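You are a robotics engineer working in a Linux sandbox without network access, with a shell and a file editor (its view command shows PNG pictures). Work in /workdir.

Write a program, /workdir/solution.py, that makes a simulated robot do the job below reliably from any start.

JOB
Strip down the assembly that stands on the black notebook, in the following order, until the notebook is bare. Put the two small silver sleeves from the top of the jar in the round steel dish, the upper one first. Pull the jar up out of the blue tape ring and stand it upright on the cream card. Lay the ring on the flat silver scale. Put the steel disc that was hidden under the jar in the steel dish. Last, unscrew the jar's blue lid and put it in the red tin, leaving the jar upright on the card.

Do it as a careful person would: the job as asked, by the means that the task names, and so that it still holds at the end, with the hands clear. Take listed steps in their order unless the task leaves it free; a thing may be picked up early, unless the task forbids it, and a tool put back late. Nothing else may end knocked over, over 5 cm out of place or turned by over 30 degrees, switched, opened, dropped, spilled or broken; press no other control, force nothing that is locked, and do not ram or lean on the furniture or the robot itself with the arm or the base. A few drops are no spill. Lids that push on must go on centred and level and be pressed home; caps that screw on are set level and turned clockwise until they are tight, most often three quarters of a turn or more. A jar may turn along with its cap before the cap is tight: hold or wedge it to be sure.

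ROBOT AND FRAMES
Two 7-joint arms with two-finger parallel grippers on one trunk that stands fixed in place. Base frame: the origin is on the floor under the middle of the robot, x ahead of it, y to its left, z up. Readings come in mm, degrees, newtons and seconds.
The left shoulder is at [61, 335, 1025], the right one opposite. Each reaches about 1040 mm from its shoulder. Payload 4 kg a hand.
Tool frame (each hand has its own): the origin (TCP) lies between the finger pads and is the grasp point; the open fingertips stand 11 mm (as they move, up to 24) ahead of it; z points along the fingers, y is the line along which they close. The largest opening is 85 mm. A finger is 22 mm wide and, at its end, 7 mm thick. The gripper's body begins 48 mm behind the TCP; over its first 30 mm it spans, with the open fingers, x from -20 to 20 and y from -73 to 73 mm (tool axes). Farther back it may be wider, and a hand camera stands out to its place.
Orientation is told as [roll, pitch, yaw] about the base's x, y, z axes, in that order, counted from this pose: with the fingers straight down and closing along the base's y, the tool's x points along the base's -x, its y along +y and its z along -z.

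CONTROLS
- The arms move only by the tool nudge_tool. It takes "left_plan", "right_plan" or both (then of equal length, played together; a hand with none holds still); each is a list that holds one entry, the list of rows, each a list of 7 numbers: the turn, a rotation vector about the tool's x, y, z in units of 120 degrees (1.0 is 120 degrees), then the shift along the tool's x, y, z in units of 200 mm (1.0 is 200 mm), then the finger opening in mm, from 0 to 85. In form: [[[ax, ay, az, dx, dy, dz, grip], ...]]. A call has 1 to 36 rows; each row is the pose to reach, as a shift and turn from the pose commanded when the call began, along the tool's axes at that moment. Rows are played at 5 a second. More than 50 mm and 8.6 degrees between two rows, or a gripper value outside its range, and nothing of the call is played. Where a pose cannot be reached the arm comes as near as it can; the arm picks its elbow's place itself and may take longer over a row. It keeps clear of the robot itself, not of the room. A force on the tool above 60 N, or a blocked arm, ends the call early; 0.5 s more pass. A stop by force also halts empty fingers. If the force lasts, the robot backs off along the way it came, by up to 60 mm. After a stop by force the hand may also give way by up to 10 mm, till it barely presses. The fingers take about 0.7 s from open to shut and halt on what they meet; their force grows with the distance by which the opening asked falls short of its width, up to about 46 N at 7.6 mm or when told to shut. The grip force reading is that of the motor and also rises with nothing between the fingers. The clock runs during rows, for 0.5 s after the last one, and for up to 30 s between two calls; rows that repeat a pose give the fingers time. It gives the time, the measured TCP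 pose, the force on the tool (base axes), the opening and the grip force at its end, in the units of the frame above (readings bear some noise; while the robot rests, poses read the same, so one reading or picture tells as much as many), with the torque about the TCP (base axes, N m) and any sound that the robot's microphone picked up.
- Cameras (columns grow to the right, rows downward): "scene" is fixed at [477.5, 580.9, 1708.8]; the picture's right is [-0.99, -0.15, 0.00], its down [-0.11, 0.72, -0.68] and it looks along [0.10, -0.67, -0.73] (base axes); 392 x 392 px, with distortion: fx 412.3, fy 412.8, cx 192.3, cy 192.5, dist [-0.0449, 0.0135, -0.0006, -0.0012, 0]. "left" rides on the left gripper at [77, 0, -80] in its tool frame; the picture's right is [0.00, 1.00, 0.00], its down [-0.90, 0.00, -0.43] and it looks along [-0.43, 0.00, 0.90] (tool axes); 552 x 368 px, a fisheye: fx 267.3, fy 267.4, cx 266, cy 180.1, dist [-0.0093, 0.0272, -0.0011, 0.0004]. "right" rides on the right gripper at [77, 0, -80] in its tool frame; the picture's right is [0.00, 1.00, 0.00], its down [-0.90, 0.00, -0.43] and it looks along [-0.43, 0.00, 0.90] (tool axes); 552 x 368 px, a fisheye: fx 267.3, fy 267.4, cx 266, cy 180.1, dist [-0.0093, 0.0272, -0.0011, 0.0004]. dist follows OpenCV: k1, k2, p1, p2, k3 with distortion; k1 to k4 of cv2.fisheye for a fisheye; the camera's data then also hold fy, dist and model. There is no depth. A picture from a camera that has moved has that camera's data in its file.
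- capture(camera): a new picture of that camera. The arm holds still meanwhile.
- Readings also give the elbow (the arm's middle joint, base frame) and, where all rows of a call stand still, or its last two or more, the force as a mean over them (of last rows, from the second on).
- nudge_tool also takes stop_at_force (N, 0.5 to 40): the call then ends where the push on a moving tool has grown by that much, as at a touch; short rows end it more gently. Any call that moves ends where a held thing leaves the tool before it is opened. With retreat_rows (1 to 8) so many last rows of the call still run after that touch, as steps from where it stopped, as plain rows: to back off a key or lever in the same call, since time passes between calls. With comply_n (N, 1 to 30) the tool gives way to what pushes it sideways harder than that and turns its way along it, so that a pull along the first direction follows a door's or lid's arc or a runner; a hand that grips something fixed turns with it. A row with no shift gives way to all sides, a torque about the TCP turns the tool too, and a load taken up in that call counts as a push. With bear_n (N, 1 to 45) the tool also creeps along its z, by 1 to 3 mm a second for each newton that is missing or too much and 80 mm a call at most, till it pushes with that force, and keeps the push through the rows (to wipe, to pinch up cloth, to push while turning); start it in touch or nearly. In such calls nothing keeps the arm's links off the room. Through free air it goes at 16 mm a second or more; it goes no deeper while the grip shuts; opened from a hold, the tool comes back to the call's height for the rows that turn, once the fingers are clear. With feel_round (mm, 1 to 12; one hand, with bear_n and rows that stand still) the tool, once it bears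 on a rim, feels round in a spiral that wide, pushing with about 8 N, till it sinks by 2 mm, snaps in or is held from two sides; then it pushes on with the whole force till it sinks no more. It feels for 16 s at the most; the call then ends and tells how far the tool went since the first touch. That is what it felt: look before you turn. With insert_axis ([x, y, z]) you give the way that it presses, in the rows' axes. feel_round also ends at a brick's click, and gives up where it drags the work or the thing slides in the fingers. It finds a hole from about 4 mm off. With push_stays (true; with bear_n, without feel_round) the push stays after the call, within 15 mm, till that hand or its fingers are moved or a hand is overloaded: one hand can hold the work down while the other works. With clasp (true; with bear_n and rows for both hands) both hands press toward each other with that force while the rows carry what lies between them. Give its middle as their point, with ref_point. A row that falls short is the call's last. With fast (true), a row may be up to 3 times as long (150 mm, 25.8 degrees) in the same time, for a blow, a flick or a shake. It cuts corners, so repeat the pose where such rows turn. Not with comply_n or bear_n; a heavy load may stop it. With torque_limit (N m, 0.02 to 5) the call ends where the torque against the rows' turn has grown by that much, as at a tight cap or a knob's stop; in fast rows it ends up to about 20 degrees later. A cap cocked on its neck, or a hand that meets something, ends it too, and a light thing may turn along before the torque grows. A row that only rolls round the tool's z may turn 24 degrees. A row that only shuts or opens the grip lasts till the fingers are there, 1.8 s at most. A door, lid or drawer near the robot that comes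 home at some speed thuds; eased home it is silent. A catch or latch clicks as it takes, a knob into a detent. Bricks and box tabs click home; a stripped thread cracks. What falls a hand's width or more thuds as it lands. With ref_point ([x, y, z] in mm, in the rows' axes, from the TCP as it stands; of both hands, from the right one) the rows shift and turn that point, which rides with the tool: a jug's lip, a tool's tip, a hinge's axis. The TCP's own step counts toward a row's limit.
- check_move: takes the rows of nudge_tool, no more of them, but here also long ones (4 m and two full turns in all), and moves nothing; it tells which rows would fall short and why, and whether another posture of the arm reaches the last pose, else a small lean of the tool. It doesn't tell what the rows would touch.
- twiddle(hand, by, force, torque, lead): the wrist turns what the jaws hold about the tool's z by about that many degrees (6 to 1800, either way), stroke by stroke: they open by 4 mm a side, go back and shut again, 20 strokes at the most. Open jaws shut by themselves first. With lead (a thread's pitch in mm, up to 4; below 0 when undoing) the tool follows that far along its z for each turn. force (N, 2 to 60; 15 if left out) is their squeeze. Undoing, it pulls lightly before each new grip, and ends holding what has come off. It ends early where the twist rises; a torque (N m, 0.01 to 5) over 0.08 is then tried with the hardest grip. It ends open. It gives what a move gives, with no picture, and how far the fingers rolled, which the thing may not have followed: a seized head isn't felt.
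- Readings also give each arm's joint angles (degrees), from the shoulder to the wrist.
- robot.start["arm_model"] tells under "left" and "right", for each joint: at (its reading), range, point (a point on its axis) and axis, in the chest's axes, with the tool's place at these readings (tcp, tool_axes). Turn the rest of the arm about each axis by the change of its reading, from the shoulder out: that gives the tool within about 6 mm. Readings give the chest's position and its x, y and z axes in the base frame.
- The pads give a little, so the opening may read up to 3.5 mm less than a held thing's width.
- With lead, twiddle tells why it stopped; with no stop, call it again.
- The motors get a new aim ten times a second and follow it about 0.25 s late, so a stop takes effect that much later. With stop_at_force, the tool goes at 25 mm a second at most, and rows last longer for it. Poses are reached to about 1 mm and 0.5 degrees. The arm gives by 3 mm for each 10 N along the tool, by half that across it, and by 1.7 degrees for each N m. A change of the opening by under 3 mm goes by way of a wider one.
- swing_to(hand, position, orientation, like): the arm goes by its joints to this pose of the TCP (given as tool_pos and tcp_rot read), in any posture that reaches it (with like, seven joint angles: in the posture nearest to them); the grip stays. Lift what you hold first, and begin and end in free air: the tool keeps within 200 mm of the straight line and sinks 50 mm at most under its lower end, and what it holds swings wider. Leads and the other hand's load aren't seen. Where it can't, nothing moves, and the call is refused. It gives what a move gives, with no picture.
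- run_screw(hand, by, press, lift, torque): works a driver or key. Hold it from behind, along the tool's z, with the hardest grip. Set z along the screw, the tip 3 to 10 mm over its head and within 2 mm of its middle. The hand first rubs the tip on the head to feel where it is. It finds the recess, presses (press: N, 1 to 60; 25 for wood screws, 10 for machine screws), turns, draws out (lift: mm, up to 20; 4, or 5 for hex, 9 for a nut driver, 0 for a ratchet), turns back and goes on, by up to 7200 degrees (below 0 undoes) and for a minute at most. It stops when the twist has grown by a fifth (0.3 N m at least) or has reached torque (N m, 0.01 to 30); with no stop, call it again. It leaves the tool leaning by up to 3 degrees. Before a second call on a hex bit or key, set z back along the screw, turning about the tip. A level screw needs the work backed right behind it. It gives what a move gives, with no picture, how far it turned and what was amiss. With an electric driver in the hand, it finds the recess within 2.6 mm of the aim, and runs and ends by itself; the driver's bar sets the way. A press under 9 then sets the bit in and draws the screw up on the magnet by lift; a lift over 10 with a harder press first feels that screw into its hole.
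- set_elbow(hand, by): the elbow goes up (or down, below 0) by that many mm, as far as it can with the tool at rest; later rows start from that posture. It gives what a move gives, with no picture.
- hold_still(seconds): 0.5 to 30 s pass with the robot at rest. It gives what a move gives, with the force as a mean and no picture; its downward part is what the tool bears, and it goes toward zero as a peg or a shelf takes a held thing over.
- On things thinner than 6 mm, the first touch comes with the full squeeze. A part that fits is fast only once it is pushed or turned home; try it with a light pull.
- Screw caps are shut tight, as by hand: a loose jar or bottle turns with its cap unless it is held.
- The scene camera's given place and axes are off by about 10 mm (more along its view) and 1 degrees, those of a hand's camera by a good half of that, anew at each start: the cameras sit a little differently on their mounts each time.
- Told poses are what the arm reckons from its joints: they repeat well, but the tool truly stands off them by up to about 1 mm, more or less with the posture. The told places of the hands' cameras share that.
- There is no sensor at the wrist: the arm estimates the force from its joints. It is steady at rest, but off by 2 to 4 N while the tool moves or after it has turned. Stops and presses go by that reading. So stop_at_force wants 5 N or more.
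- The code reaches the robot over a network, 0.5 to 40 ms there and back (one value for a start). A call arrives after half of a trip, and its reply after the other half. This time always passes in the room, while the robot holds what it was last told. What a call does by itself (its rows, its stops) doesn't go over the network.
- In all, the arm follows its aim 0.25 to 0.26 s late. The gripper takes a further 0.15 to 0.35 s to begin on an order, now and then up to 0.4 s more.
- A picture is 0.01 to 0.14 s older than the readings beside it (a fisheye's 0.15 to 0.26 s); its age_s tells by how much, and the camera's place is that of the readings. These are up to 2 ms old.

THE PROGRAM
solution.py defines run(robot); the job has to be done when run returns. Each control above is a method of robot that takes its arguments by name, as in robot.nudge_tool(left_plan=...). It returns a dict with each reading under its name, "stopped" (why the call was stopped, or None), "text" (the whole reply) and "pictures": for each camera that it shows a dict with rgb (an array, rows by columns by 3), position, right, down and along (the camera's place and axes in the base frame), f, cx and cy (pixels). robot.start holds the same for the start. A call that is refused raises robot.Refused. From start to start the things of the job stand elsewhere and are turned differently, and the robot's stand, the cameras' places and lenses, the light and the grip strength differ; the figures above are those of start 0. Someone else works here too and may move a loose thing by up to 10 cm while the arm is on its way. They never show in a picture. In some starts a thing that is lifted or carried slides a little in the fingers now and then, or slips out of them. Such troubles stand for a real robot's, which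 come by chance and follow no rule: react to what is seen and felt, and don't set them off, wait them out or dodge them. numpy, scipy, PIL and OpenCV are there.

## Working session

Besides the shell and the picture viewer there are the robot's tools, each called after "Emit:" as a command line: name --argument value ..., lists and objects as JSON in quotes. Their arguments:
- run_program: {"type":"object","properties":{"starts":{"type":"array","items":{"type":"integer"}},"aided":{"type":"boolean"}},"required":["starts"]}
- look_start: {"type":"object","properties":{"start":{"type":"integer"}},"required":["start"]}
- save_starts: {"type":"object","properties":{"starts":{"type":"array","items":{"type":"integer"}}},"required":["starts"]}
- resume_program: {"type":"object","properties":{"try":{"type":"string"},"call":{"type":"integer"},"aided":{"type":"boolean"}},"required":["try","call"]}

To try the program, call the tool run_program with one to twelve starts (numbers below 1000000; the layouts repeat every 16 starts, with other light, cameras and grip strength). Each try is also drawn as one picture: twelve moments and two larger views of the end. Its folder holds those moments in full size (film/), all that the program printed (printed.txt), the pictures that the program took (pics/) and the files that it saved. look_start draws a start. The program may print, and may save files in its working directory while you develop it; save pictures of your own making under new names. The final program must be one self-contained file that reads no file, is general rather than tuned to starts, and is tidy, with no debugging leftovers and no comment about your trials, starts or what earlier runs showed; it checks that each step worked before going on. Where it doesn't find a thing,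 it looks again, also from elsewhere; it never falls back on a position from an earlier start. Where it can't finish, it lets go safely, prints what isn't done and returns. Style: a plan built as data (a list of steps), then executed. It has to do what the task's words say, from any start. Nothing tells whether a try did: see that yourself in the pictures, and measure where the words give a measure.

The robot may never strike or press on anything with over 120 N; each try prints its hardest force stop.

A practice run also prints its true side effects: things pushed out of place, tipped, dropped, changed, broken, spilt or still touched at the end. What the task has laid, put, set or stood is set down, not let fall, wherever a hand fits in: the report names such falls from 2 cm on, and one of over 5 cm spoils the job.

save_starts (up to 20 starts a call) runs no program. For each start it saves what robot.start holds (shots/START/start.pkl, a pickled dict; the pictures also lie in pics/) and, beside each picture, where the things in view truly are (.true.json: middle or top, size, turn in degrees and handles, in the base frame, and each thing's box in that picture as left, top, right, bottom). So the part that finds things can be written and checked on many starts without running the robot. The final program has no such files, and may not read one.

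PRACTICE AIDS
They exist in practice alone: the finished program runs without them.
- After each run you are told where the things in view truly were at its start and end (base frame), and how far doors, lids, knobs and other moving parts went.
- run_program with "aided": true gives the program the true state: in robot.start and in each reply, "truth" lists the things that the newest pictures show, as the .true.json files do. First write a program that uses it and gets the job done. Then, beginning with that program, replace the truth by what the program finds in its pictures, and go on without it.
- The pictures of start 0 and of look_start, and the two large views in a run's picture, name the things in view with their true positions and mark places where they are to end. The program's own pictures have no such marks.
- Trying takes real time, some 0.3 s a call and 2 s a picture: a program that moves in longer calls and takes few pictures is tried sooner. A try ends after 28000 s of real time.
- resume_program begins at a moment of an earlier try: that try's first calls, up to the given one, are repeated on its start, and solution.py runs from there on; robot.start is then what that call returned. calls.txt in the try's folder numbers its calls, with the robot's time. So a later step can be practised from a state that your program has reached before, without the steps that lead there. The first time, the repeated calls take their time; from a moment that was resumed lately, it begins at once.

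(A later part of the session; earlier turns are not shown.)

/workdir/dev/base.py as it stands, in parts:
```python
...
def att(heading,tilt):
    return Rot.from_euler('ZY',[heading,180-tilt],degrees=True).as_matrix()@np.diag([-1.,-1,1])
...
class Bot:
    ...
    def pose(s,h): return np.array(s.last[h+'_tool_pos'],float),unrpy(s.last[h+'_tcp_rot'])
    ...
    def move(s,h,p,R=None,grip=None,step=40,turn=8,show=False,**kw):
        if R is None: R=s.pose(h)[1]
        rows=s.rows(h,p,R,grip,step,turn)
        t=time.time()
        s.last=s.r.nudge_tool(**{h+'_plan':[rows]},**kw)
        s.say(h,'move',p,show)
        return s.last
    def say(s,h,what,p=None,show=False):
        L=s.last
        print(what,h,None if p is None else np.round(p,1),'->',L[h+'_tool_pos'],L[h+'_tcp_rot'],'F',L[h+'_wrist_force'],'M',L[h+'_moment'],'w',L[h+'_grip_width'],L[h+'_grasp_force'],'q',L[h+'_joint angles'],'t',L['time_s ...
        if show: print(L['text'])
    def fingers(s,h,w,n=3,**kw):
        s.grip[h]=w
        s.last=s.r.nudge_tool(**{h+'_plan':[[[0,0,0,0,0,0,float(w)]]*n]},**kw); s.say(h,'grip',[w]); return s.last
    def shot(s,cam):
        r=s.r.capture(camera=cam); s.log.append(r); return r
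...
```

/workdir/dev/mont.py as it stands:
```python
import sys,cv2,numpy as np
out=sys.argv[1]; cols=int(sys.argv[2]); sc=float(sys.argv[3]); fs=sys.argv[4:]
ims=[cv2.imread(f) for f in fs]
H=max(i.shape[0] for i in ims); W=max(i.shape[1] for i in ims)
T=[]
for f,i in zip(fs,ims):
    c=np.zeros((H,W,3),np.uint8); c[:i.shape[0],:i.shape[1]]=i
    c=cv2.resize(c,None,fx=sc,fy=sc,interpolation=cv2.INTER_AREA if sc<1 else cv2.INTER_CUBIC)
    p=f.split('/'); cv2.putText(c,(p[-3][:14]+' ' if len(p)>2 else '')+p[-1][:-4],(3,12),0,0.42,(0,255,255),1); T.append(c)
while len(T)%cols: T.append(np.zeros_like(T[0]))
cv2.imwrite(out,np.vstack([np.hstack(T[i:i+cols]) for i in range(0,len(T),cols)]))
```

View /workdir/m1.png

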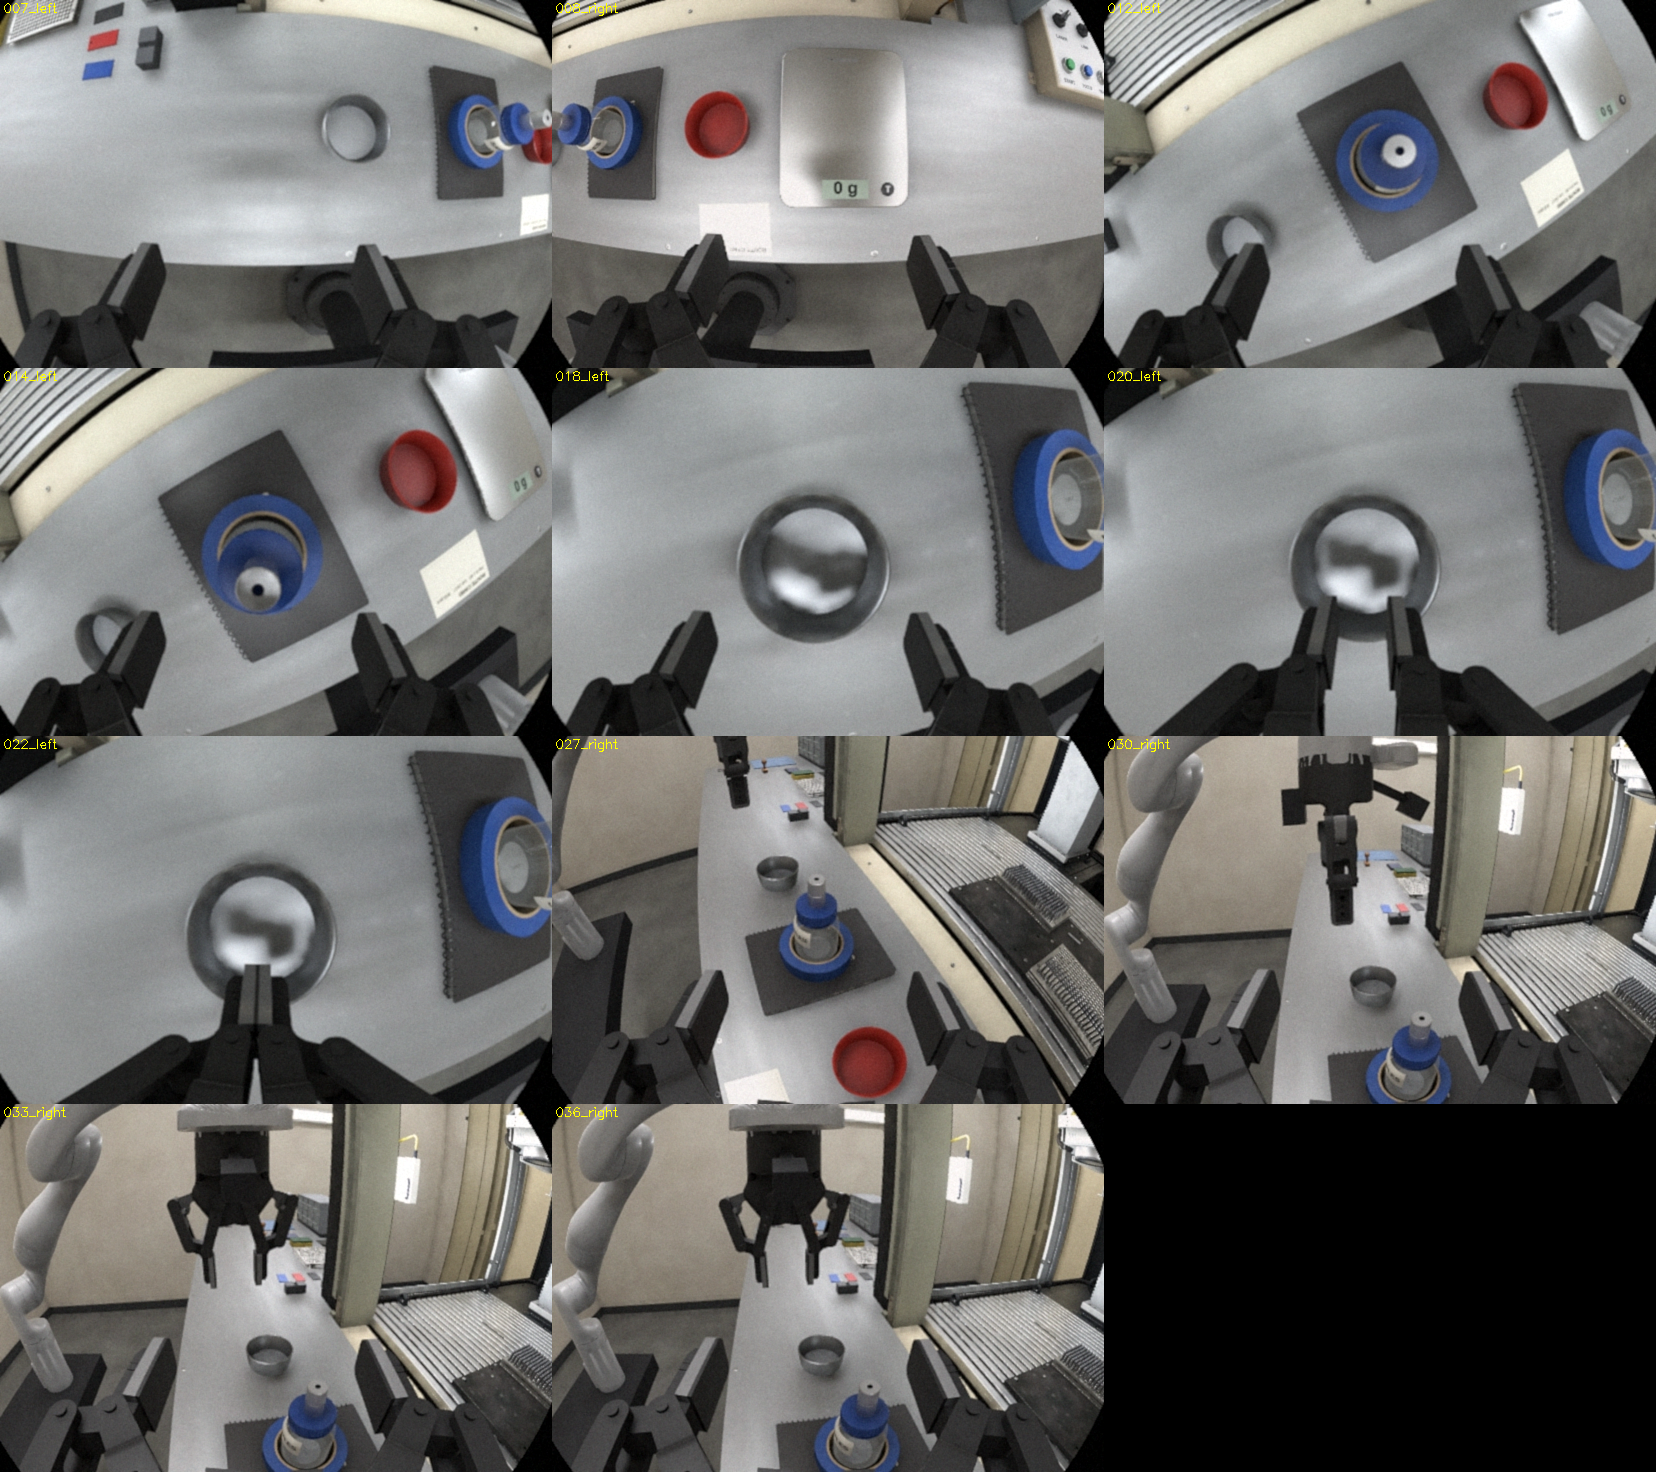

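```bash
cd /workdir/dev; python3 - <<'E'
s=open('base.py').read()
s=s.replace("        s.say(h,'move',p,show)\n","        p1,R1=s.pose(h); bad=np.linalg.norm(p1-p)>4 or Rot.from_matrix(R1.T@R).magnitude()>0.05\n        s.say(h,'move',p,show or (bad and not s.last['stopped']))\n")
s=s.replace("        if show: print(L['text'])","        ex=[l for l in L['text'].split('\\n') if not l.startswith(('left_','right_','chest','time_s')) and (show or 'allow a turn' not in l)]\n        if ex: print('   TEXT',ex)")
s+='''
SH={'left':np.array([61,335,1025.]),'right':np.array([61,-335,1025.])}
def radial(h,p): return np.degrees(np.arctan2(p[1]-SH[h][1],p[0]-SH[h][0]))
def tipl(w): return 11+0.94*(np.sqrt(57.15**2-(w/2-5)**2)-43.1)
def U(a): return np.array([np.cos(np.radians(a)),np.sin(np.radians(a)),0])
def UP(z): return np.array([0,0,z])
def things(r):
    T={}
    for t in sorted(r['truth'],key=lambda t:-t.get('centre',t.get('top'))[2]):
        n=t['name']
        if n in T: n+='2'
        T[n]=np.array(t.get('centre',t.get('top')),float)
    return T
def show(r):
    print('  TRUTH',[(t['name'],t.get('centre'),t.get('yaw'),t.get('tilt')) for t in r['truth'] if 'centre' in t and 'tare' not in t['name']])
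def tcp_for(axis,ztip,R,w):
    "TCP so that the pads' lowest middle is at ztip and the contact patch lies on the axis"
    z=R[:,2]; 
    p=np.array([axis[0],axis[1],ztip],float)-z*tipl(w)
    return p
'''
open('base.py','w').write(s)
E
cat > e2.py <<'E'
def run(robot):
    b=Bot(robot); T=things(robot.start)
    b.move('left',[400,300,1170],att(270,0))
    b.move('left',[560,330,1150],att(0,25))
    b.move('right',[400,-300,1170],att(90,0))
    b.move('right',[560,-330,1150],att(0,25))
    for w in (22,44,85):
        b.move('left',[560,380,940],att(0,0),grip=w); b.fingers('left',w)
        b.move('left',[560,380,900],att(0,0),step=1.5,stop_at_force=5,show=True)
        b.last=robot.hold_still(seconds=1); b.say('left','hold')
        b.move('left',[560,380,960],att(0,0))
    A=T['sample jar']; D=T['steel dish']
    th=17
    for k,(ztop,ang) in enumerate([(1056,40),(1036,-40)]):
        R=att(radial('left',A),th)
        g=np.array([A[0],A[1],ztop-7])-R[:,2]*(tipl(22)-5)
        b.move('left',[560,200,1100],R,grip=50)
        b.move('left',g+UP(45),R); show(b.shot('left'))
        b.move('left',g,R,step=15)
        b.fingers('left',0); 
        b.move('left',g+UP(45),R,step=15); show(b.shot('left'))
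        hd=radial('left',D); R2=att(hd+ang*0.7,th); spot=D+23*U(hd+ang); 
        g2=np.array([spot[0],spot[1],902+13])-R2[:,2]*(tipl(22)-5)
        b.move('left',[g2[0],g2[1],1100],R2)
        b.move('left',g2+UP(60),R2); show(b.shot('left'))
        b.move('left',g2+UP(8),R2,step=15)
        b.move('left',g2-UP(6),R2,step=1.2,stop_at_force=5)
        b.last=robot.hold_still(seconds=0.5); b.say('left','hold'); show(b.shot('left'))
        b.fingers('left',27)
        b.move('left',g2+UP(60),R2,step=15); show(b.shot('left'))
        b.move('left',[g2[0],g2[1],1100],R2)
    b.move('left',[500,330,1150],att(0,25))
    # jar
    C=T['route card']; R=att(radial('right',A),15)
    g=np.array([A[0],A[1],978])-R[:,2]*(tipl(64)-15)
    b.move('right',g+UP(100),R,grip=85); show(b.shot('right'))
    b.move('right',g,R,step=15); b.shot('right'); b.fingers('right',0)
    b.move('right',g+UP(10),R,step=3); b.move('right',g+UP(50),R,step=10);  show(b.shot('right'))
    R2=att(radial('right',C),15); g2=np.array([C[0],C[1],953])-R2[:,2]*(tipl(64)-15)
    b.move('right',g2+UP(75),R2); show(b.shot('right'))
    b.move('right',g2+UP(8),R2,step=15); b.move('right',g2-UP(6),R2,step=1.2,stop_at_force=5)
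    b.fingers('right',85); b.move('right',g2+UP(110),R2,step=20); show(b.shot('right'))
    # ring
    hd=radial('right',A); R=att(hd,10); W=A+47*U(hd-90)
    g=np.array([W[0],W[1],922])-R[:,2]*tipl(18)
    b.move('right',g+UP(120),R,grip=30); b.move('right',g+UP(60),R); show(b.shot('right'))
    b.move('right',g,R,step=10,stop_at_force=10); b.fingers('right',0)
    b.move('right',g+UP(130),R,step=20); show(b.shot('right'))
    S=T['parts scale pan']; hd=radial('right',S); R2=att(hd,10); W=S+47*U(hd-90)
    g2=np.array([W[0],W[1],927])-R2[:,2]*tipl(18)
    b.move('right',g2+UP(125),R2); show(b.shot('right'))
    b.move('right',g2+UP(8),R2,step=15); b.move('right',g2-UP(6),R2,step=1.2,stop_at_force=5)
    b.fingers('right',32); b.move('right',g2+UP(110),R2,step=20); show(b.shot('right'))
    # disc
    th=8; R=att(radial('left',A),th); g=np.array([A[0],A[1],916.5])-R[:,2]*tipl(44)
    b.move('left',g+UP(100),R,grip=60); show(b.shot('left'))
    b.move('left',g,R,step=10); b.fingers('left',0); b.move('left',g+UP(60),R,step=15); show(b.shot('left'))
    hd=radial('left',D); R2=att(hd,th); spot=D-14*U(hd); g2=np.array([spot[0],spot[1],905.5])-R2[:,2]*tipl(44)
    b.move('left',g2+UP(70),R2); show(b.shot('left'))
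    b.move('left',g2+UP(8),R2,step=4,stop_at_force=6); b.move('left',g2-UP(6),R2,step=1.2,stop_at_force=5); b.shot('left')
    b.fingers('left',48);  b.move('left',g2+UP(70),R2,step=15); show(b.shot('left'))
    b.move('left',[500,200,1100],att(-20,25)); show(b.shot('scene'))
    pickle.dump(b.log,open('log.pkl','wb'))
E
cat base.py e2.py > ../solution.py
```

```text
(no output)
```

Emit:
run_program --starts '[0]' --aided true

```text
start 0: the program ran to its end; ended at 142 s after 101 calls; force stops 0; side effects: none; picture: runs/003_start0/film.png
truly, at the start (base frame, mm): aluminium spacer middle [670.0, -6.0, 1046.0], turned -90.0 degrees; steel dish middle [661.0, 210.0, 918.0], turned 131.0 degrees; aluminium spacer middle [670.0, -6.0, 1026.0], turned -90.0 degrees; sample jar middle [670.0, -6.0, 969.0], turned -90.0 degrees; route card middle [526.0, -213.0, 900.0], turned 92.0 degrees; masking tape middle [670.0, -6.0, 925.0], turned -90.0 degrees; parts scale pan top [688.0, -366.0, 918.0], turned -90.0 degrees; steel disc middle [670.0, -6.0, 919.0], turned -90.0 degrees; reject tin middle [668.0, -197.0, 918.0], turned 101.0 degrees; jar lid middle [670.0, -6.0, 1009.0], turned -90.0 degrees; parts scale tare button middle [584.0, -421.0, 919.0], slid to -0.0 (shut 0.0, open 2.0); notebook middle [670.0, -6.0, 906.0], turned -90.0 degrees
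truly, at the end (base frame, mm): aluminium spacer middle [679.0, 229.0, 914.0], turned -57.0 degrees; steel dish middle [664.0, 208.0, 918.0], turned 132.0 degrees; aluminium spacer middle [674.0, 190.0, 914.0], turned -102.0 degrees; sample jar middle [527.0, -213.0, 944.0], turned -104.0 degrees; route card middle [526.0, -213.0, 900.0], turned 92.0 degrees; masking tape middle [688.0, -367.0, 930.0], turned -120.0 degrees; parts scale pan top [688.0, -366.0, 918.0], turned -90.0 degrees; steel disc middle [649.0, 213.0, 910.0], turned -66.0 degrees; reject tin middle [668.0, -197.0, 918.0], turned 101.0 degrees; parts scale middle [670.0, -366.0, 909.0], turned -90.0 degrees; parts scale tare button middle [584.0, -421.0, 919.0], slid to -0.0 (shut 0.0, open 2.0); jar lid middle [527.0, -213.0, 984.0], turned -104.0 degrees; orange switch cable middle [913.0, -554.0, 1069.0]; notebook middle [670.0, -6.0, 906.0], turned -90.0 degrees; marked pin middle [1011.0, -357.0, 935.0], turned 60.0 degrees; marked pin middle [1011.0, -349.0, 935.0], turned -55.0 degrees
truly, parts that move: parts scale tare button slides from 0 (shut) to 2 (open) mm: -0 at the start, -0 to -0 on the way, -0 at the end
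 -> [645.4, 214.3, 958.0] [-0.7, 7.9, 168.2] F [0.0, 0.4, 1.8] M [-0.04, 0.0, -0.05] w 43.6 45.7 q [6.9, 37.7, -8.4, 70.2, 6.7, 64.6, -3.9] t 138.1 stop stopped in row 5 (left hand): the force on the tool changed by as much as was asked; the commanded pose now lies on the row's line, as far along as the tool got []
   TEXT ["stopped in row 5 (left hand): the force on the tool changed by as much as was asked; the commanded pose now lies on the row's line, as far along as the tool got"]
grip left [48] -> [645.3, 214.2, 957.6] [-0.3, 8.1, 168.3] F [-0.6, 0.4, 1.3] M [-0.06, -0.09, 0.11] w 47.5 0.3 q [6.5, 37.6, -8.6, 70.5, 6.3, 64.3, -3.7] t 139.7 stop None []
move left [644.3 213.5 997.1] -> [644.2, 213.4, 996.9] [0.4, 7.9, 168.3] F [1.0, 0.5, -0.9] M [-0.11, 0.08, 0.16] w 47.5 0.0 q [6.3, 36.1, -9.0, 65.7, 5.4, 70.6, -2.9] t 140.9 stop None []
  TRUTH [('aluminium spacer', [679.0, 229.0, 914.0], -57.0, 0), ('steel dish', [664.0, 208.0, 918.0], 132.0, 0), ('aluminium spacer', [674.0, 190.0, 914.0], -102.0, 0), ('sample jar', [527.0, -213.0, 944.0], -104.0, 0), ('route card', [526.0, -213.0, 900.0], 92.0, 0), ('masking tape', [688.0, -367.0, 930.0], -120.0, 0), ('steel disc', [649.0, 213.0, 910.0], -66.0, 0), ('reject tin', [668.0, -197.0, 918.0], 101.0, 0), ('parts scale', [670.0, -366.0, 909.0], -90.0, 0), ('notebook', [670.0, -6.0, 906.0], -90.0, 0), ('jar lid', [527.0, -213.0, 984.0], -104.0, 0), ('orange switch cable', [913.0, -554.0, 1069.0], None, None), ('vee block', [790.0, 494.0, 914.0], -90.0, 0), ('marked pin', [1011.0, -375.0, 935.0], 148.0, 0)]
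move left [ 500  200 1100] -> [499.4, 199.8, 1099.3] [-0.5, 25.0, 159.6] F [1.8, 0.8, -1.7] M [-0.2, 0.12, -0.05] w 47.5 0.0 q [2.0, 3.2, -14.0, 98.9, -0.9, 53.0, 4.9] t 142.4 stop None []
  TRUTH [('aluminium spacer', [679.0, 229.0, 914.0], -57.0, 0), ('steel dish', [664.0, 208.0, 918.0], 132.0, 0), ('aluminium spacer', [674.0, 190.0, 914.0], -102.0, 0), ('sample jar', [527.0, -213.0, 944.0], -104.0, 0), ('route card', [526.0, -213.0, 900.0], 92.0, 0), ('masking tape', [688.0, -367.0, 930.0], -120.0, 0), ('steel disc', [649.0, 213.0, 910.0], -66.0, 0), ('reject tin', [668.0, -197.0, 918.0], 101.0, 0), ('parts scale', [670.0, -366.0, 909.0], -90.0, 0), ('jar lid', [527.0, -213.0, 984.0], -104.0, 0), ('orange switch cable', [913.0, -554.0, 1069.0], None, None), ('notebook', [670.0, -6.0, 906.0], -90.0, 0), ('marked pin', [1011.0, -375.0, 935.0], 148.0, 0), ('marked pin', [1011.0, -366.0, 935.0], -2.0, 0)]
```

```bash
cd /workdir/runs/003_start0; grep -v TRUTH printed.txt | grep -v "TEXT \[\"stopped in row" | sed -e 's/ q \[[^]]*\]//' -e 's/; the commanded pose now.*//' -e 's/ stop None \[\]//' | cut -c1-230; ls pics/*.png | wc -l; cd pics; python3 /workdir/dev/mont.py /workdir/m1.png 4 0.8 $(ls *.png | grep -v ^000)
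```

```text
move left [ 400  300 1170] -> [399.7, 300.7, 1169.6] [0.1, 0.2, 90.1] F [-0.3, 2.0, 2.4] M [-0.27, -0.01, -0.13] w 85.2 0.1 t 2.9
move left [ 560  330 1150] -> [560.9, 329.4, 1150.5] [0.1, 24.9, -179.9] F [-0.7, 1.2, 1.4] M [-0.27, 0.01, -0.39] w 85.2 0.0 t 5.9
move right [ 400 -300 1170] -> [400.0, -300.3, 1169.5] [-0.3, 0.2, -90.2] F [0.8, -1.0, 2.2] M [-0.28, 0.12, 0.34] w 85.2 0.1 t 8.8
move right [ 560 -330 1150] -> [560.8, -329.0, 1150.8] [-0.1, 25.2, -179.8] F [-0.4, -0.1, 2.2] M [-0.41, -0.02, 0.53] w 85.2 0.0 t 11.8
move left [560 380 940] -> [559.9, 380.8, 940.2] [-0.3, -0.1, 179.8] F [0.0, 2.3, -0.5] M [-0.3, 0.1, -0.28] w 22.3 0.0 t 13.6
grip left [22] -> [559.7, 380.7, 940.3] [-0.3, 0.0, 179.8] F [0.4, 2.5, -0.2] M [-0.33, 0.05, -0.31] w 22.3 0.0 t 14.7
move left [560 380 900] -> [560.3, 380.4, 924.1] [-0.3, -0.1, 179.8] F [-1.2, -2.1, 0.7] M [0.23, -0.02, 0.05] w 22.3 0.0 t 18.1 stop stopped in row 14 (left hand): the force on the tool changed by as much as was asked
   TEXT ["left joints allow a turn about the tool's z of: [220.0, -230.0]", "stopped in row 14 (left hand): the force on the tool changed by as much as was asked
hold left None -> [560.5, 380.5, 924.1] [-0.3, 0.0, 179.8] F [-1.2, -2.3, -0.3] M [0.27, -0.04, 0.07] w 22.3 0.1 t 19.6
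move left [560 380 960] -> [559.5, 380.1, 960.6] [0.2, 0.1, -179.7] F [0.1, -1.0, 0.1] M [0.19, -0.04, 0.08] w 22.3 0.2 t 20.3
move left [560 380 940] -> [559.9, 379.9, 939.0] [0.2, 0.2, 179.8] F [-0.6, 0.1, 3.1] M [-0.07, -0.03, 0.17] w 44.4 0.1 t 21.5
grip left [44] -> [559.9, 379.9, 939.1] [0.2, 0.2, 179.8] F [-0.5, 0.0, 2.7] M [-0.02, -0.01, 0.16] w 44.4 0.0 t 22.7
move left [560 380 900] -> [559.9, 379.9, 921.9] [0.1, 0.1, 179.8] F [-0.2, -0.7, 0.3] M [0.15, 0.06, 0.01] w 44.4 0.1 t 26.2 stop stopped in row 15 (left hand): the force on the tool changed by as much as was asked
   TEXT ["left joints allow a turn about the tool's z of: [220.0, -230.0]", "stopped in row 15 (left hand): the force on the tool changed by as much as was asked
hold left None -> [560.2, 379.8, 922.0] [0.1, 0.2, 179.8] F [0.2, -0.4, -0.3] M [0.05, -0.07, 0.01] w 44.4 0.2 t 27.8
move left [560 380 960] -> [559.5, 380.2, 960.1] [-0.3, -0.3, -179.7] F [1.5, -0.8, -2.5] M [0.22, 0.24, -0.08] w 44.4 0.0 t 28.5
move left [560 380 940] -> [559.9, 380.3, 939.8] [0.1, 0.1, 179.8] F [-0.6, -1.9, -0.8] M [0.26, -0.18, 0.0] w 85.2 0.1 t 29.9
grip left [85] -> [559.9, 380.4, 939.8] [0.1, 0.1, 179.8] F [-0.2, -2.1, -0.9] M [0.29, -0.1, 0.02] w 85.2 0.1 t 31.0
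move left [560 380 900] -> [560.3, 379.8, 910.9] [0.0, 0.0, 179.9] F [-1.4, 0.6, 0.3] M [-0.01, -0.09, -0.15] w 85.2 0.4 t 36.2 stop stopped in row 23 (left hand): the force on the tool changed by as much as was asked
   TEXT ["left joints allow a turn about the tool's z of: [220.0, -230.0]", "stopped in row 23 (left hand): the force on the tool changed by as much as was asked
hold left None -> [560.5, 379.9, 910.9] [0.1, 0.1, 179.8] F [-0.9, 0.5, -0.3] M [0.04, -0.11, -0.14] w 85.2 0.2 t 37.7
move left [560 380 960] -> [559.5, 380.1, 959.8] [0.1, 0.0, -179.7] F [-0.8, 0.5, -0.2] M [-0.1, -0.15, -0.04] w 85.2 0.1 t 38.6
move left [ 560  200 1100] -> [560.7, 198.7, 1100.3] [0.0, 16.7, 150.9] F [-2.1, -1.3, -1.3] M [0.29, -0.3, 0.0] w 49.9 0.0 t 40.3
move left [ 665.2   -3.3 1112.1] -> [664.6, -2.3, 1111.4] [0.0, 17.2, 150.4] F [-0.2, 0.5, -2.3] M [-0.05, -0.14, 0.04] w 49.9 0.0 t 42.9
move left [ 665.2   -3.3 1067.1] -> [665.7, -4.0, 1067.3] [0.0, 16.9, 150.9] F [-0.5, 0.4, 0.9] M [0.09, 0.14, -0.08] w 50.4 0.2 t 44.8
grip left [0] -> [665.8, -4.0, 1067.2] [0.0, 16.9, 150.9] F [-0.2, 0.6, 1.2] M [0.14, 0.2, -0.04] w 21.6 45.9 t 46.7
move left [ 665.2   -3.3 1112.1] -> [664.3, -3.8, 1111.7] [0.0, 16.9, 150.9] F [-0.7, -0.7, -1.0] M [0.11, -0.03, -0.08] w 21.6 45.3 t 48.0
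move left [ 676.   219.3 1100. ] -> [676.9, 219.3, 1100.9] [0.2, 17.1, -164.0] F [-0.4, 0.8, -1.1] M [-0.17, -0.16, -0.15] w 21.6 45.8 t 49.8
move left [676.  219.3 993.1] -> [675.3, 220.1, 992.7] [-0.1, 17.0, -163.5] F [-0.8, 0.6, 1.3] M [-0.11, 0.07, -0.25] w 21.6 45.7 t 51.0
move left [676.  219.3 941.1] -> [675.8, 219.2, 940.8] [-0.2, 16.9, -164.1] F [-1.2, -0.8, 1.3] M [0.14, -0.05, -0.07] w 21.6 46.0 t 52.5
move left [676.  219.3 927.1] -> [676.5, 218.9, 934.5] [-0.1, 17.0, -163.5] F [0.7, 1.0, -0.5] M [-0.06, 0.21, 0.05] w 21.6 45.4 t 55.4 stop stopped in row 11 (left hand): the force on the tool changed by as much as was asked
hold left None -> [676.6, 218.9, 934.5] [-0.1, 17.0, -163.5] F [0.9, 0.7, -0.9] M [0.01, 0.21, 0.07] w 21.6 45.7 t 56.4
grip left [27] -> [676.6, 218.9, 934.6] [-0.1, 17.0, -163.5] F [1.0, 0.9, -0.9] M [-0.11, 0.19, -0.05] w 27.1 0.0 t 58.1
move left [676.  219.3 993.1] -> [675.1, 220.2, 992.7] [-0.1, 17.0, -164.1] F [0.1, -0.2, -2.9] M [-0.03, 0.02, -0.13] w 27.1 0.1 t 59.5
move left [ 676.   219.3 1100. ] -> [675.9, 219.4, 1100.1] [0.4, 17.0, -163.5] F [1.1, 0.9, -1.9] M [-0.12, 0.23, 0.04] w 27.1 0.2 t 60.6
move left [ 560  200 1100] -> [559.7, 200.0, 1100.4] [-0.4, 17.0, 150.8] F [0.4, 1.9, -3.6] M [-0.2, -0.09, -0.06] w 50.4 0.0 t 62.4
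move left [ 665.2   -3.3 1092.1] -> [664.6, -3.7, 1092.3] [0.2, 16.7, 150.7] F [0.1, 0.8, -2.8] M [-0.22, 0.0, -0.07] w 50.4 0.2 t 64.1
move left [ 665.2   -3.3 1047.1] -> [665.7, -2.9, 1047.1] [-0.1, 17.2, 150.6] F [-0.1, 1.6, -0.4] M [-0.28, -0.04, -0.2] w 50.4 0.1 t 65.5
grip left [0] -> [665.7, -2.8, 1047.0] [-0.1, 17.3, 150.6] F [0.2, 1.3, 1.2] M [-0.27, -0.13, -0.23] w 21.6 45.7 t 67.2
move left [ 665.2   -3.3 1092.1] -> [665.3, -3.9, 1092.2] [0.3, 17.0, 150.7] F [0.3, -0.1, -1.8] M [0.08, 0.09, -0.01] w 21.6 46.1 t 68.5
move left [ 671.   195.5 1100. ] -> [669.6, 195.7, 1100.2] [0.0, 17.3, 140.3] F [2.3, 1.0, -2.4] M [-0.2, 0.33, 0.04] w 21.6 46.0 t 70.1
move left [671.  195.5 993.1] -> [671.8, 195.7, 993.7] [-0.2, 16.6, 140.4] F [1.2, 0.8, -1.6] M [-0.23, 0.05, -0.05] w 21.6 45.8 t 71.2
move left [671.  195.5 941.1] -> [670.1, 196.0, 940.3] [-0.1, 17.1, 140.4] F [0.9, 0.4, -1.1] M [-0.09, 0.15, 0.08] w 21.6 45.7 t 72.6
move left [671.  195.5 927.1] -> [670.6, 195.6, 935.0] [-0.1, 17.0, 139.9] F [-0.3, 0.1, 0.9] M [-0.13, -0.14, -0.05] w 21.6 45.7 t 75.1 stop stopped in row 10 (left hand): the force on the tool changed by as much as was asked
hold left None -> [670.6, 195.6, 935.0] [-0.1, 17.0, 139.9] F [-0.4, 0.2, 0.4] M [-0.15, -0.13, -0.07] w 21.6 46.1 t 76.1
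grip left [27] -> [670.6, 195.7, 935.0] [-0.1, 17.0, 139.9] F [-0.3, 0.3, -0.2] M [-0.21, -0.11, 0.02] w 27.1 0.0 t 77.7
move left [671.  195.5 993.1] -> [671.0, 195.8, 993.0] [0.2, 16.9, 140.5] F [-0.5, 1.5, -0.6] M [-0.22, -0.19, -0.07] w 27.1 0.1 t 79.0
move left [ 671.   195.5 1100. ] -> [671.0, 195.8, 1099.3] [0.1, 17.1, 140.0] F [-0.4, 0.8, -0.9] M [-0.13, -0.17, 0.04] w 27.1 0.1 t 80.2
move left [ 500  330 1150] -> [500.1, 329.2, 1150.4] [0.2, 25.0, -179.8] F [-0.2, 1.4, -0.2] M [-0.34, -0.14, -0.25] w 27.1 0.0 t 82.0
move right [ 669.4   -6.3 1080.7] -> [669.0, -6.0, 1080.7] [0.2, 15.2, -151.7] F [1.6, -0.3, 3.3] M [-0.47, 0.24, 0.52] w 85.2 0.2 t 84.4
move right [669.4  -6.3 980.7] -> [669.1, -6.8, 980.6] [-0.1, 14.7, -151.3] F [0.0, -0.8, 4.9] M [-0.36, 0.05, 0.67] w 85.2 0.0 t 86.3
grip right [0] -> [669.0, -6.9, 980.9] [-0.2, 14.7, -151.3] F [0.4, -0.2, 4.2] M [-0.42, 0.16, 0.68] w 63.6 46.2 t 88.1
move right [669.4  -6.3 990.7] -> [669.4, -6.2, 990.3] [0.0, 15.1, -151.8] F [0.4, 0.2, 0.6] M [-0.41, 0.04, 0.61] w 63.6 46.0 t 89.4
move right [ 669.4   -6.3 1030.7] -> [669.2, -6.6, 1031.5] [0.0, 15.2, -151.8] F [1.3, 0.2, 0.1] M [-0.56, 0.15, 0.49] w 63.6 45.6 t 90.9
move right [ 525.3 -213.2 1030.7] -> [525.6, -213.1, 1031.1] [-0.1, 14.9, -165.2] F [0.5, 0.1, 0.0] M [-0.45, 0.02, 0.55] w 63.6 45.9 t 93.7
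move right [ 525.3 -213.2  963.7] -> [525.2, -212.7, 964.5] [-0.1, 14.9, -165.2] F [2.7, 1.2, 1.2] M [-0.64, 0.32, 0.7] w 63.6 45.6 t 95.2
move right [ 525.3 -213.2  949.7] -> [525.7, -212.9, 956.4] [-0.1, 14.9, -165.2] F [-1.0, -0.8, -0.1] M [0.08, -0.23, -0.22] w 63.6 46.1 t 97.8 stop stopped in row 10 (right hand): the force on the tool changed by as much as was a
grip right [85] -> [525.8, -213.6, 955.5] [-0.1, 14.9, -165.2] F [-2.6, -0.9, 0.0] M [0.15, -0.41, -0.11] w 85.2 0.0 t 100.0
move right [ 525.3 -213.2 1065.7] -> [524.7, -213.2, 1066.6] [0.4, 15.1, -165.6] F [0.0, -2.6, -0.3] M [0.38, 0.05, 0.05] w 85.2 0.0 t 101.8
move right [ 688.7  -49.3 1065.7] -> [687.3, -48.1, 1064.3] [0.0, 9.9, -151.4] F [-0.8, -1.8, 1.4] M [0.4, -0.11, -0.17] w 30.0 0.1 t 103.8
move right [ 688.7  -49.3 1005.7] -> [689.1, -49.2, 1008.4] [-0.1, 10.2, -151.5] F [-3.1, -1.7, 0.2] M [0.25, -0.42, -0.15] w 30.0 0.1 t 104.7
move right [688.7 -49.3 945.7] -> [688.8, -49.7, 944.2] [-0.1, 10.0, -151.5] F [-0.7, 1.4, 0.7] M [-0.21, -0.12, -0.08] w 30.0 0.0 t 107.8
grip right [0] -> [688.7, -49.8, 944.3] [0.0, 10.1, -152.0] F [-1.1, 0.3, -0.8] M [0.0, -0.18, -0.08] w 19.6 45.9 t 109.5
move right [ 688.7  -49.3 1075.7] -> [689.4, -49.5, 1073.7] [0.1, 9.7, -151.5] F [-0.1, 1.0, -1.7] M [-0.2, -0.11, -0.12] w 19.6 46.3 t 111.4
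move right [ 681.5 -412.7 1075.7] -> [682.2, -412.7, 1076.4] [-0.2, 10.0, 177.5] F [0.2, 0.9, -0.6] M [-0.24, 0.0, -0.07] w 19.6 46.4 t 114.0
move right [ 681.5 -412.7  958.7] -> [680.8, -412.9, 958.2] [0.0, 9.9, 176.9] F [-0.3, -0.3, -1.2] M [-0.05, -0.05, 0.07] w 19.6 46.1 t 116.2
move right [ 681.5 -412.7  944.7] -> [682.0, -412.0, 949.3] [0.0, 10.0, 177.0] F [0.3, 1.4, 0.5] M [-0.13, -0.06, -0.14] w 19.6 46.1 t 119.3 stop stopped in row 12 (right hand): the force on the tool changed by as much as was aske
grip right [32] -> [682.1, -412.0, 949.2] [0.0, 10.0, 177.0] F [-0.8, 2.4, 1.1] M [-0.26, -0.17, -0.2] w 32.4 0.0 t 120.8
move right [ 681.5 -412.7 1060.7] -> [680.9, -413.4, 1060.6] [0.0, 10.1, 177.4] F [0.5, -0.3, 0.5] M [0.11, 0.01, -0.12] w 32.4 0.1 t 122.5
move left [ 667.4   -4.5 1038.1] -> [666.7, -4.5, 1038.6] [0.0, 8.2, 150.7] F [1.1, 2.1, 0.3] M [-0.38, 0.17, 0.02] w 60.4 0.0 t 125.3
move left [667.4  -4.5 938.1] -> [667.7, -3.6, 937.4] [0.0, 7.9, 150.8] F [1.5, 0.5, -0.1] M [-0.25, 0.13, -0.06] w 60.4 0.0 t 128.1
grip left [0] -> [667.1, -4.1, 938.2] [0.0, 8.0, 150.8] F [0.9, 0.8, -1.5] M [-0.33, 0.0, -0.03] w 43.6 45.3 t 130.3
move left [667.4  -4.5 998.1] -> [667.3, -5.1, 996.8] [0.0, 7.9, 150.8] F [-1.0, 1.3, -2.9] M [-0.31, -0.24, -0.05] w 43.6 45.0 t 131.6
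move left [644.3 213.5 997.1] -> [644.6, 213.1, 998.5] [0.2, 7.9, 168.1] F [-1.0, 0.6, -2.1] M [-0.17, -0.18, -0.1] w 43.6 45.5 t 133.4
move left [644.3 213.5 935.1] -> [645.4, 214.3, 958.3] [-0.4, 7.9, 168.2] F [-0.3, -2.0, 1.8] M [0.27, -0.01, -0.06] w 43.6 45.7 t 136.5 stop stopped in row 13 (left hand): the force on the tool changed by as much as was asked
move left [644.3 213.5 921.1] -> [645.4, 214.3, 958.0] [-0.7, 7.9, 168.2] F [0.0, 0.4, 1.8] M [-0.04, 0.0, -0.05] w 43.6 45.7 t 138.1 stop stopped in row 5 (left hand): the force on the tool changed by as much as was asked
grip left [48] -> [645.3, 214.2, 957.6] [-0.3, 8.1, 168.3] F [-0.6, 0.4, 1.3] M [-0.06, -0.09, 0.11] w 47.5 0.3 t 139.7
move left [644.3 213.5 997.1] -> [644.2, 213.4, 996.9] [0.4, 7.9, 168.3] F [1.0, 0.5, -0.9] M [-0.11, 0.08, 0.16] w 47.5 0.0 t 140.9
move left [ 500  200 1100] -> [499.4, 199.8, 1099.3] [-0.5, 25.0, 159.6] F [1.8, 0.8, -1.7] M [-0.2, 0.12, -0.05] w 47.5 0.0 t 142.4
28
```

View /workdir/m1.png

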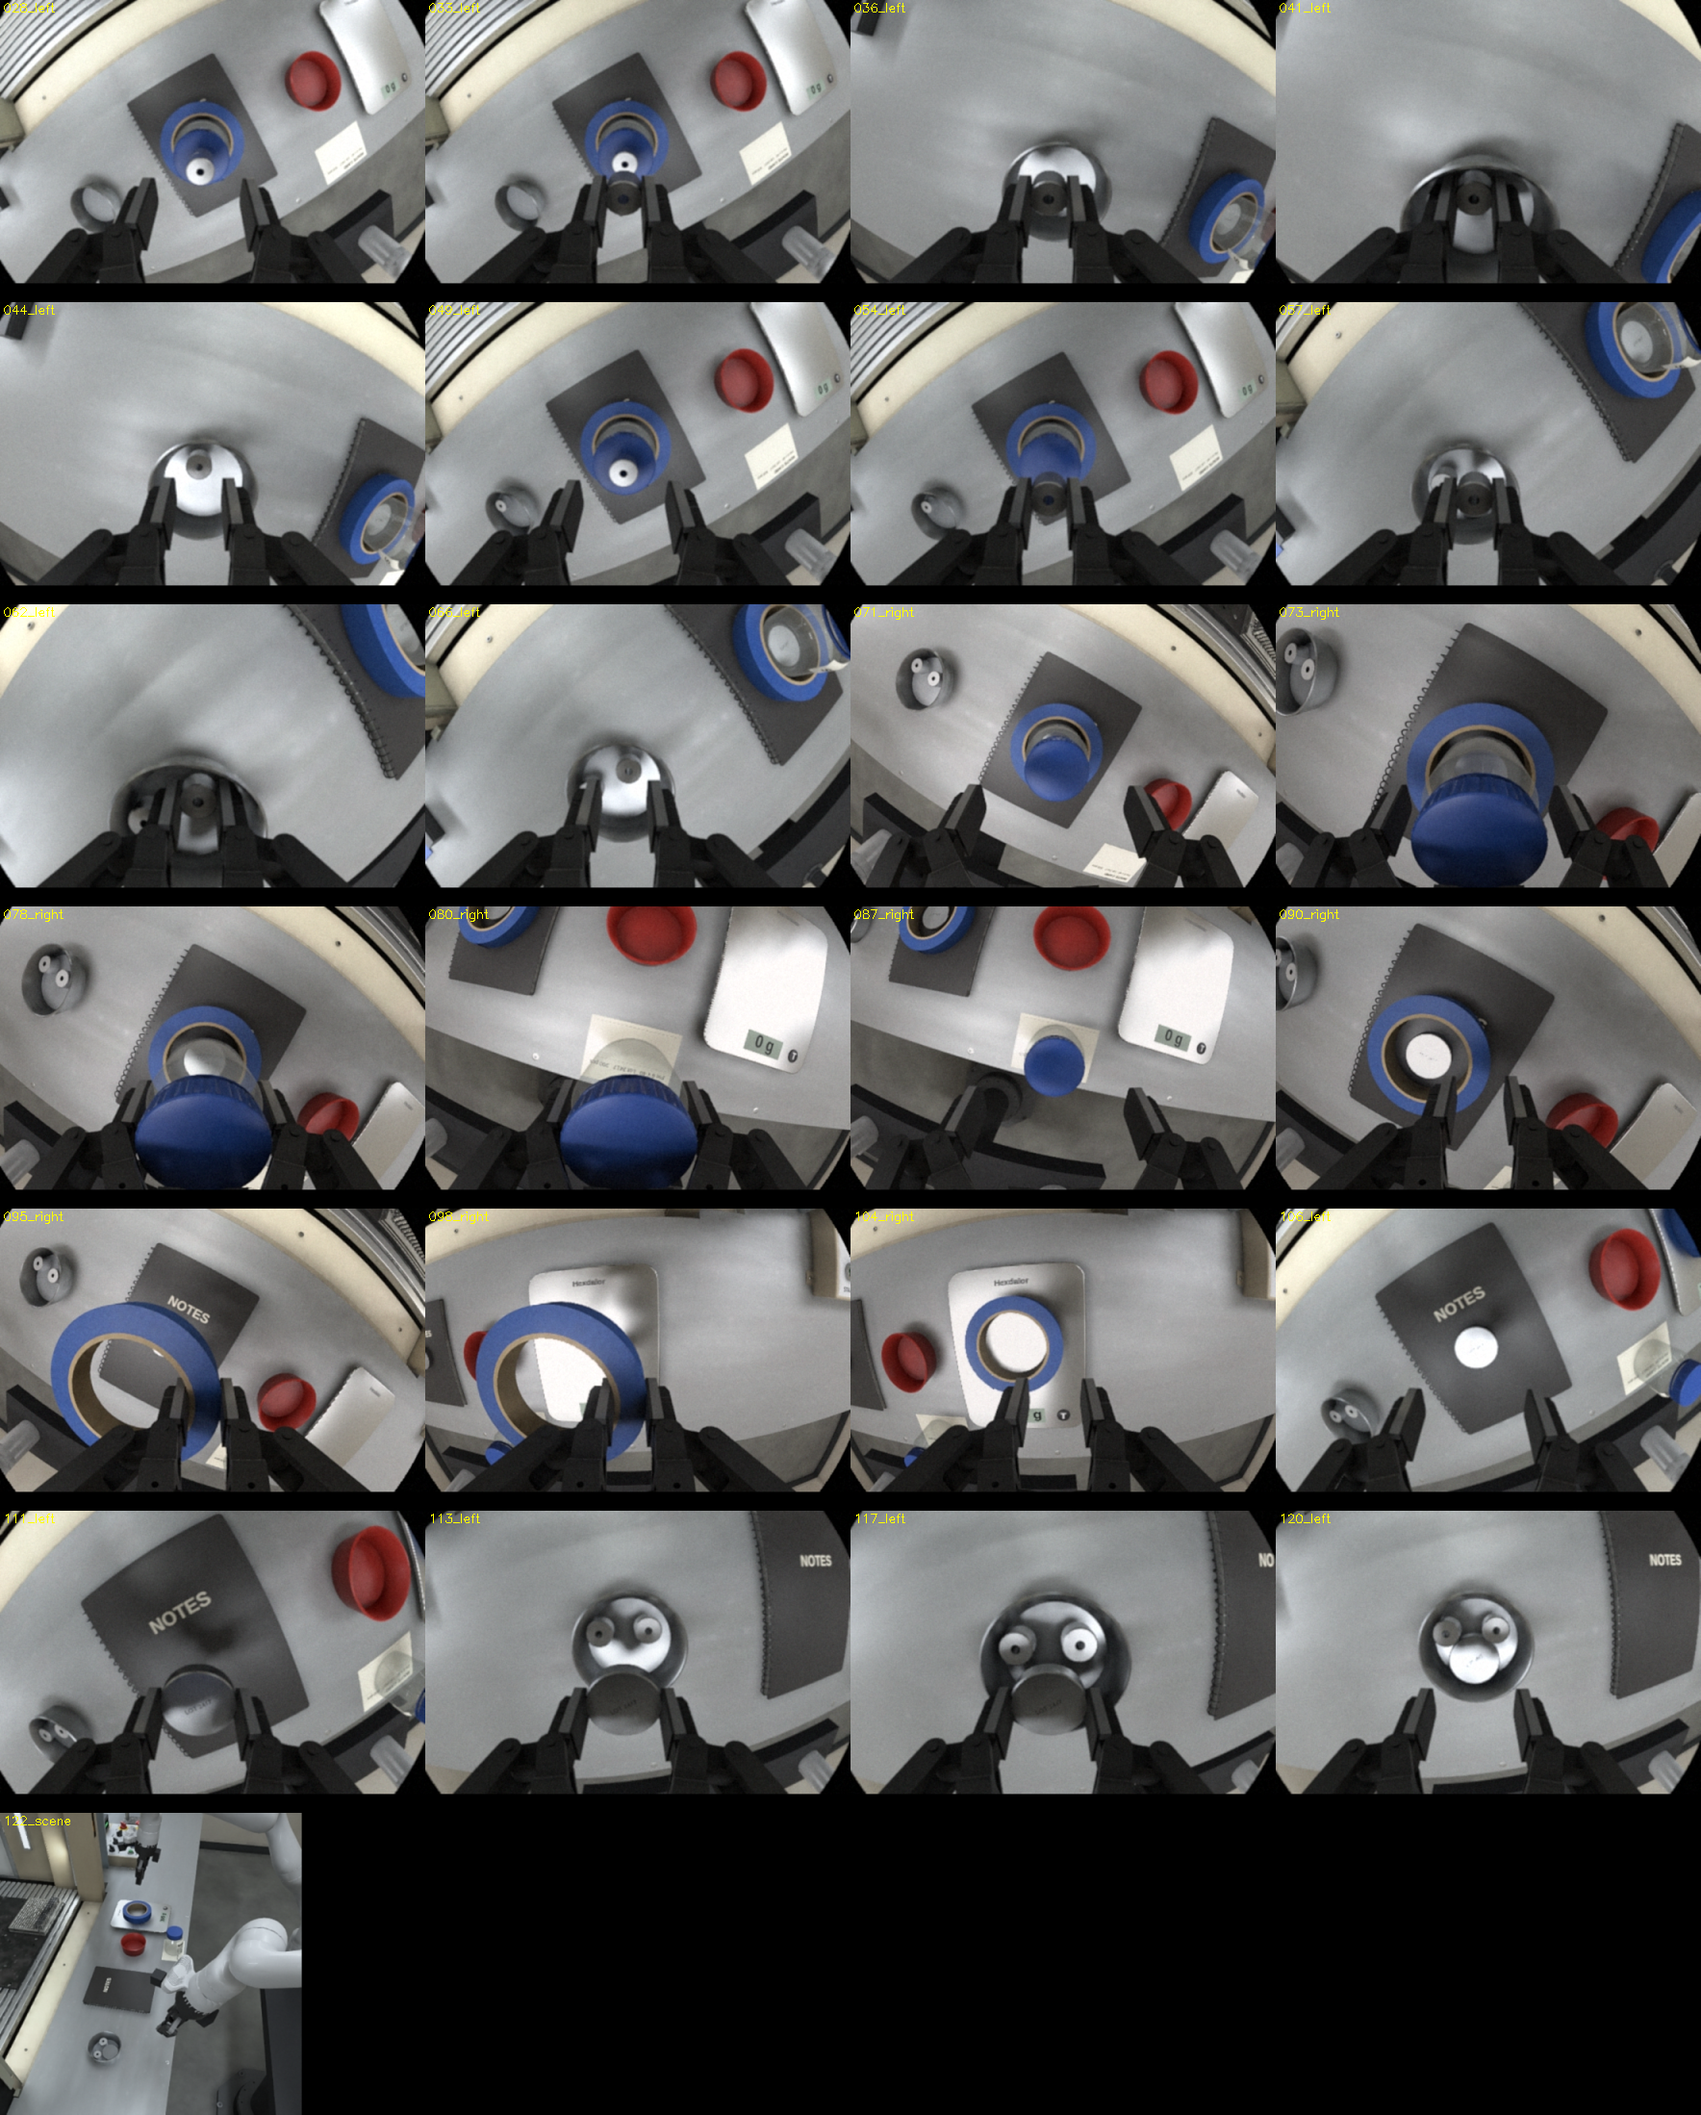

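```bash
cd /workdir/dev; grep -o "('steel dish', [^)]*)" ../runs/003_start0/printed.txt | uniq -c; grep -o "('aluminium spacer', [^)]*)" ../runs/003_start0/printed.txt | awk '!s[$0]++'
cat > camlib.py <<'E'
import numpy as np, cv2, json
def loadpic(f):
    d=json.load(open(f[:-4]+'.json')); d={k:(np.array(v) if isinstance(v,list) else v) for k,v in d.items()}
    d['rgb']=cv2.imread(f)[:,:,::-1].copy(); return d
def proj(c,P):
    Q=(np.asarray(P,float)-c['position'])@np.array([c['right'],c['down'],c['along']]).T
    x,y,z=Q[...,0],Q[...,1],Q[...,2]; k=c['dist']
    if c['model']=='fisheye':
        r=np.hypot(x,y)+1e-9; t=np.arctan2(r,z); td=t*(1+k[0]*t**2+k[1]*t**4+k[2]*t**6+k[3]*t**8); a,b=x/r*td,y/r*td
    else:
        x,y=x/z,y/z; r2=x*x+y*y; g=1+k[0]*r2+k[1]*r2**2+k[4]*r2**3
        a=x*g+2*k[2]*x*y+k[3]*(r2+2*x*x); b=y*g+k[2]*(r2+2*y*y)+2*k[3]*x*y
    return np.stack([c['f']*a+c['cx'],c['fy']*b+c['cy']],-1)
def warp(c,P):
    uv=proj(c,P).astype(np.float32); return cv2.remap(c['rgb'],uv[...,0],uv[...,1],cv2.INTER_CUBIC)
E
python3 - <<'E'
from camlib import *
outs=[]
for f,ax in(('030',0),('033',0)):
    c=loadpic(f'../runs/002_start0/pics/{f}_right.png')
    X,Z=np.meshgrid(np.arange(-120,120,0.3),np.arange(200,-40,-0.3))
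    im=warp(c,np.stack([599.3+X,0*X+101,1150+Z],-1))[:,:,::-1].copy()
    im=np.clip((im/255.)**0.6*255,0,255).astype(np.uint8)
    for v in range(-120,121,20): cv2.line(im,(int((v+120)/.3),0),(int((v+120)/.3),800),(0,255,0),1); cv2.putText(im,str(v),(int((v+120)/.3),790),0,.4,(0,0,255))
    for v in range(-40,201,20): cv2.line(im,(0,int((200-v)/.3)),(800,int((200-v)/.3)),(0,255,0),1); cv2.putText(im,str(v),(0,int((200-v)/.3)),0,.4,(0,0,255))
    outs.append(im)
cv2.imwrite('../m1.png',np.hstack(outs))
E
```

```text
      3 ('steel dish', [661.0, 210.0, 918.0], 131.0, 0)
      1 ('steel dish', [663.0, 211.0, 918.0], 130.0, 0)
      4 ('steel dish', [664.0, 214.0, 918.0], 132.0, 0)
      1 ('steel dish', [665.0, 209.0, 918.0], 134.0, 0)
     12 ('steel dish', [665.0, 207.0, 918.0], 133.0, 0)
      2 ('steel dish', [664.0, 208.0, 918.0], 132.0, 0)
('aluminium spacer', [670.0, -6.0, 1046.0], -90.0, 0)
('aluminium spacer', [670.0, -6.0, 1026.0], -90.0, 0)
('aluminium spacer', [668.0, -6.0, 1091.0], -90.0, 0)
('aluminium spacer', [680.0, 221.0, 972.0], -44.0, 0)
('aluminium spacer', [681.0, 220.0, 914.0], -44.0, 0)
('aluminium spacer', [682.0, 223.0, 914.0], -42.0, 0)
('aluminium spacer', [670.0, -7.0, 1071.0], -90.0, 1)
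('aluminium spacer', [676.0, 192.0, 973.0], -100.0, 1)
('aluminium spacer', [683.0, 227.0, 914.0], -39.0, 0)
('aluminium spacer', [675.0, 192.0, 914.0], -101.0, 0)
('aluminium spacer', [680.0, 228.0, 914.0], -56.0, 0)
('aluminium spacer', [674.0, 190.0, 914.0], -102.0, 0)
('aluminium spacer', [679.0, 229.0, 914.0], -57.0, 0)
```

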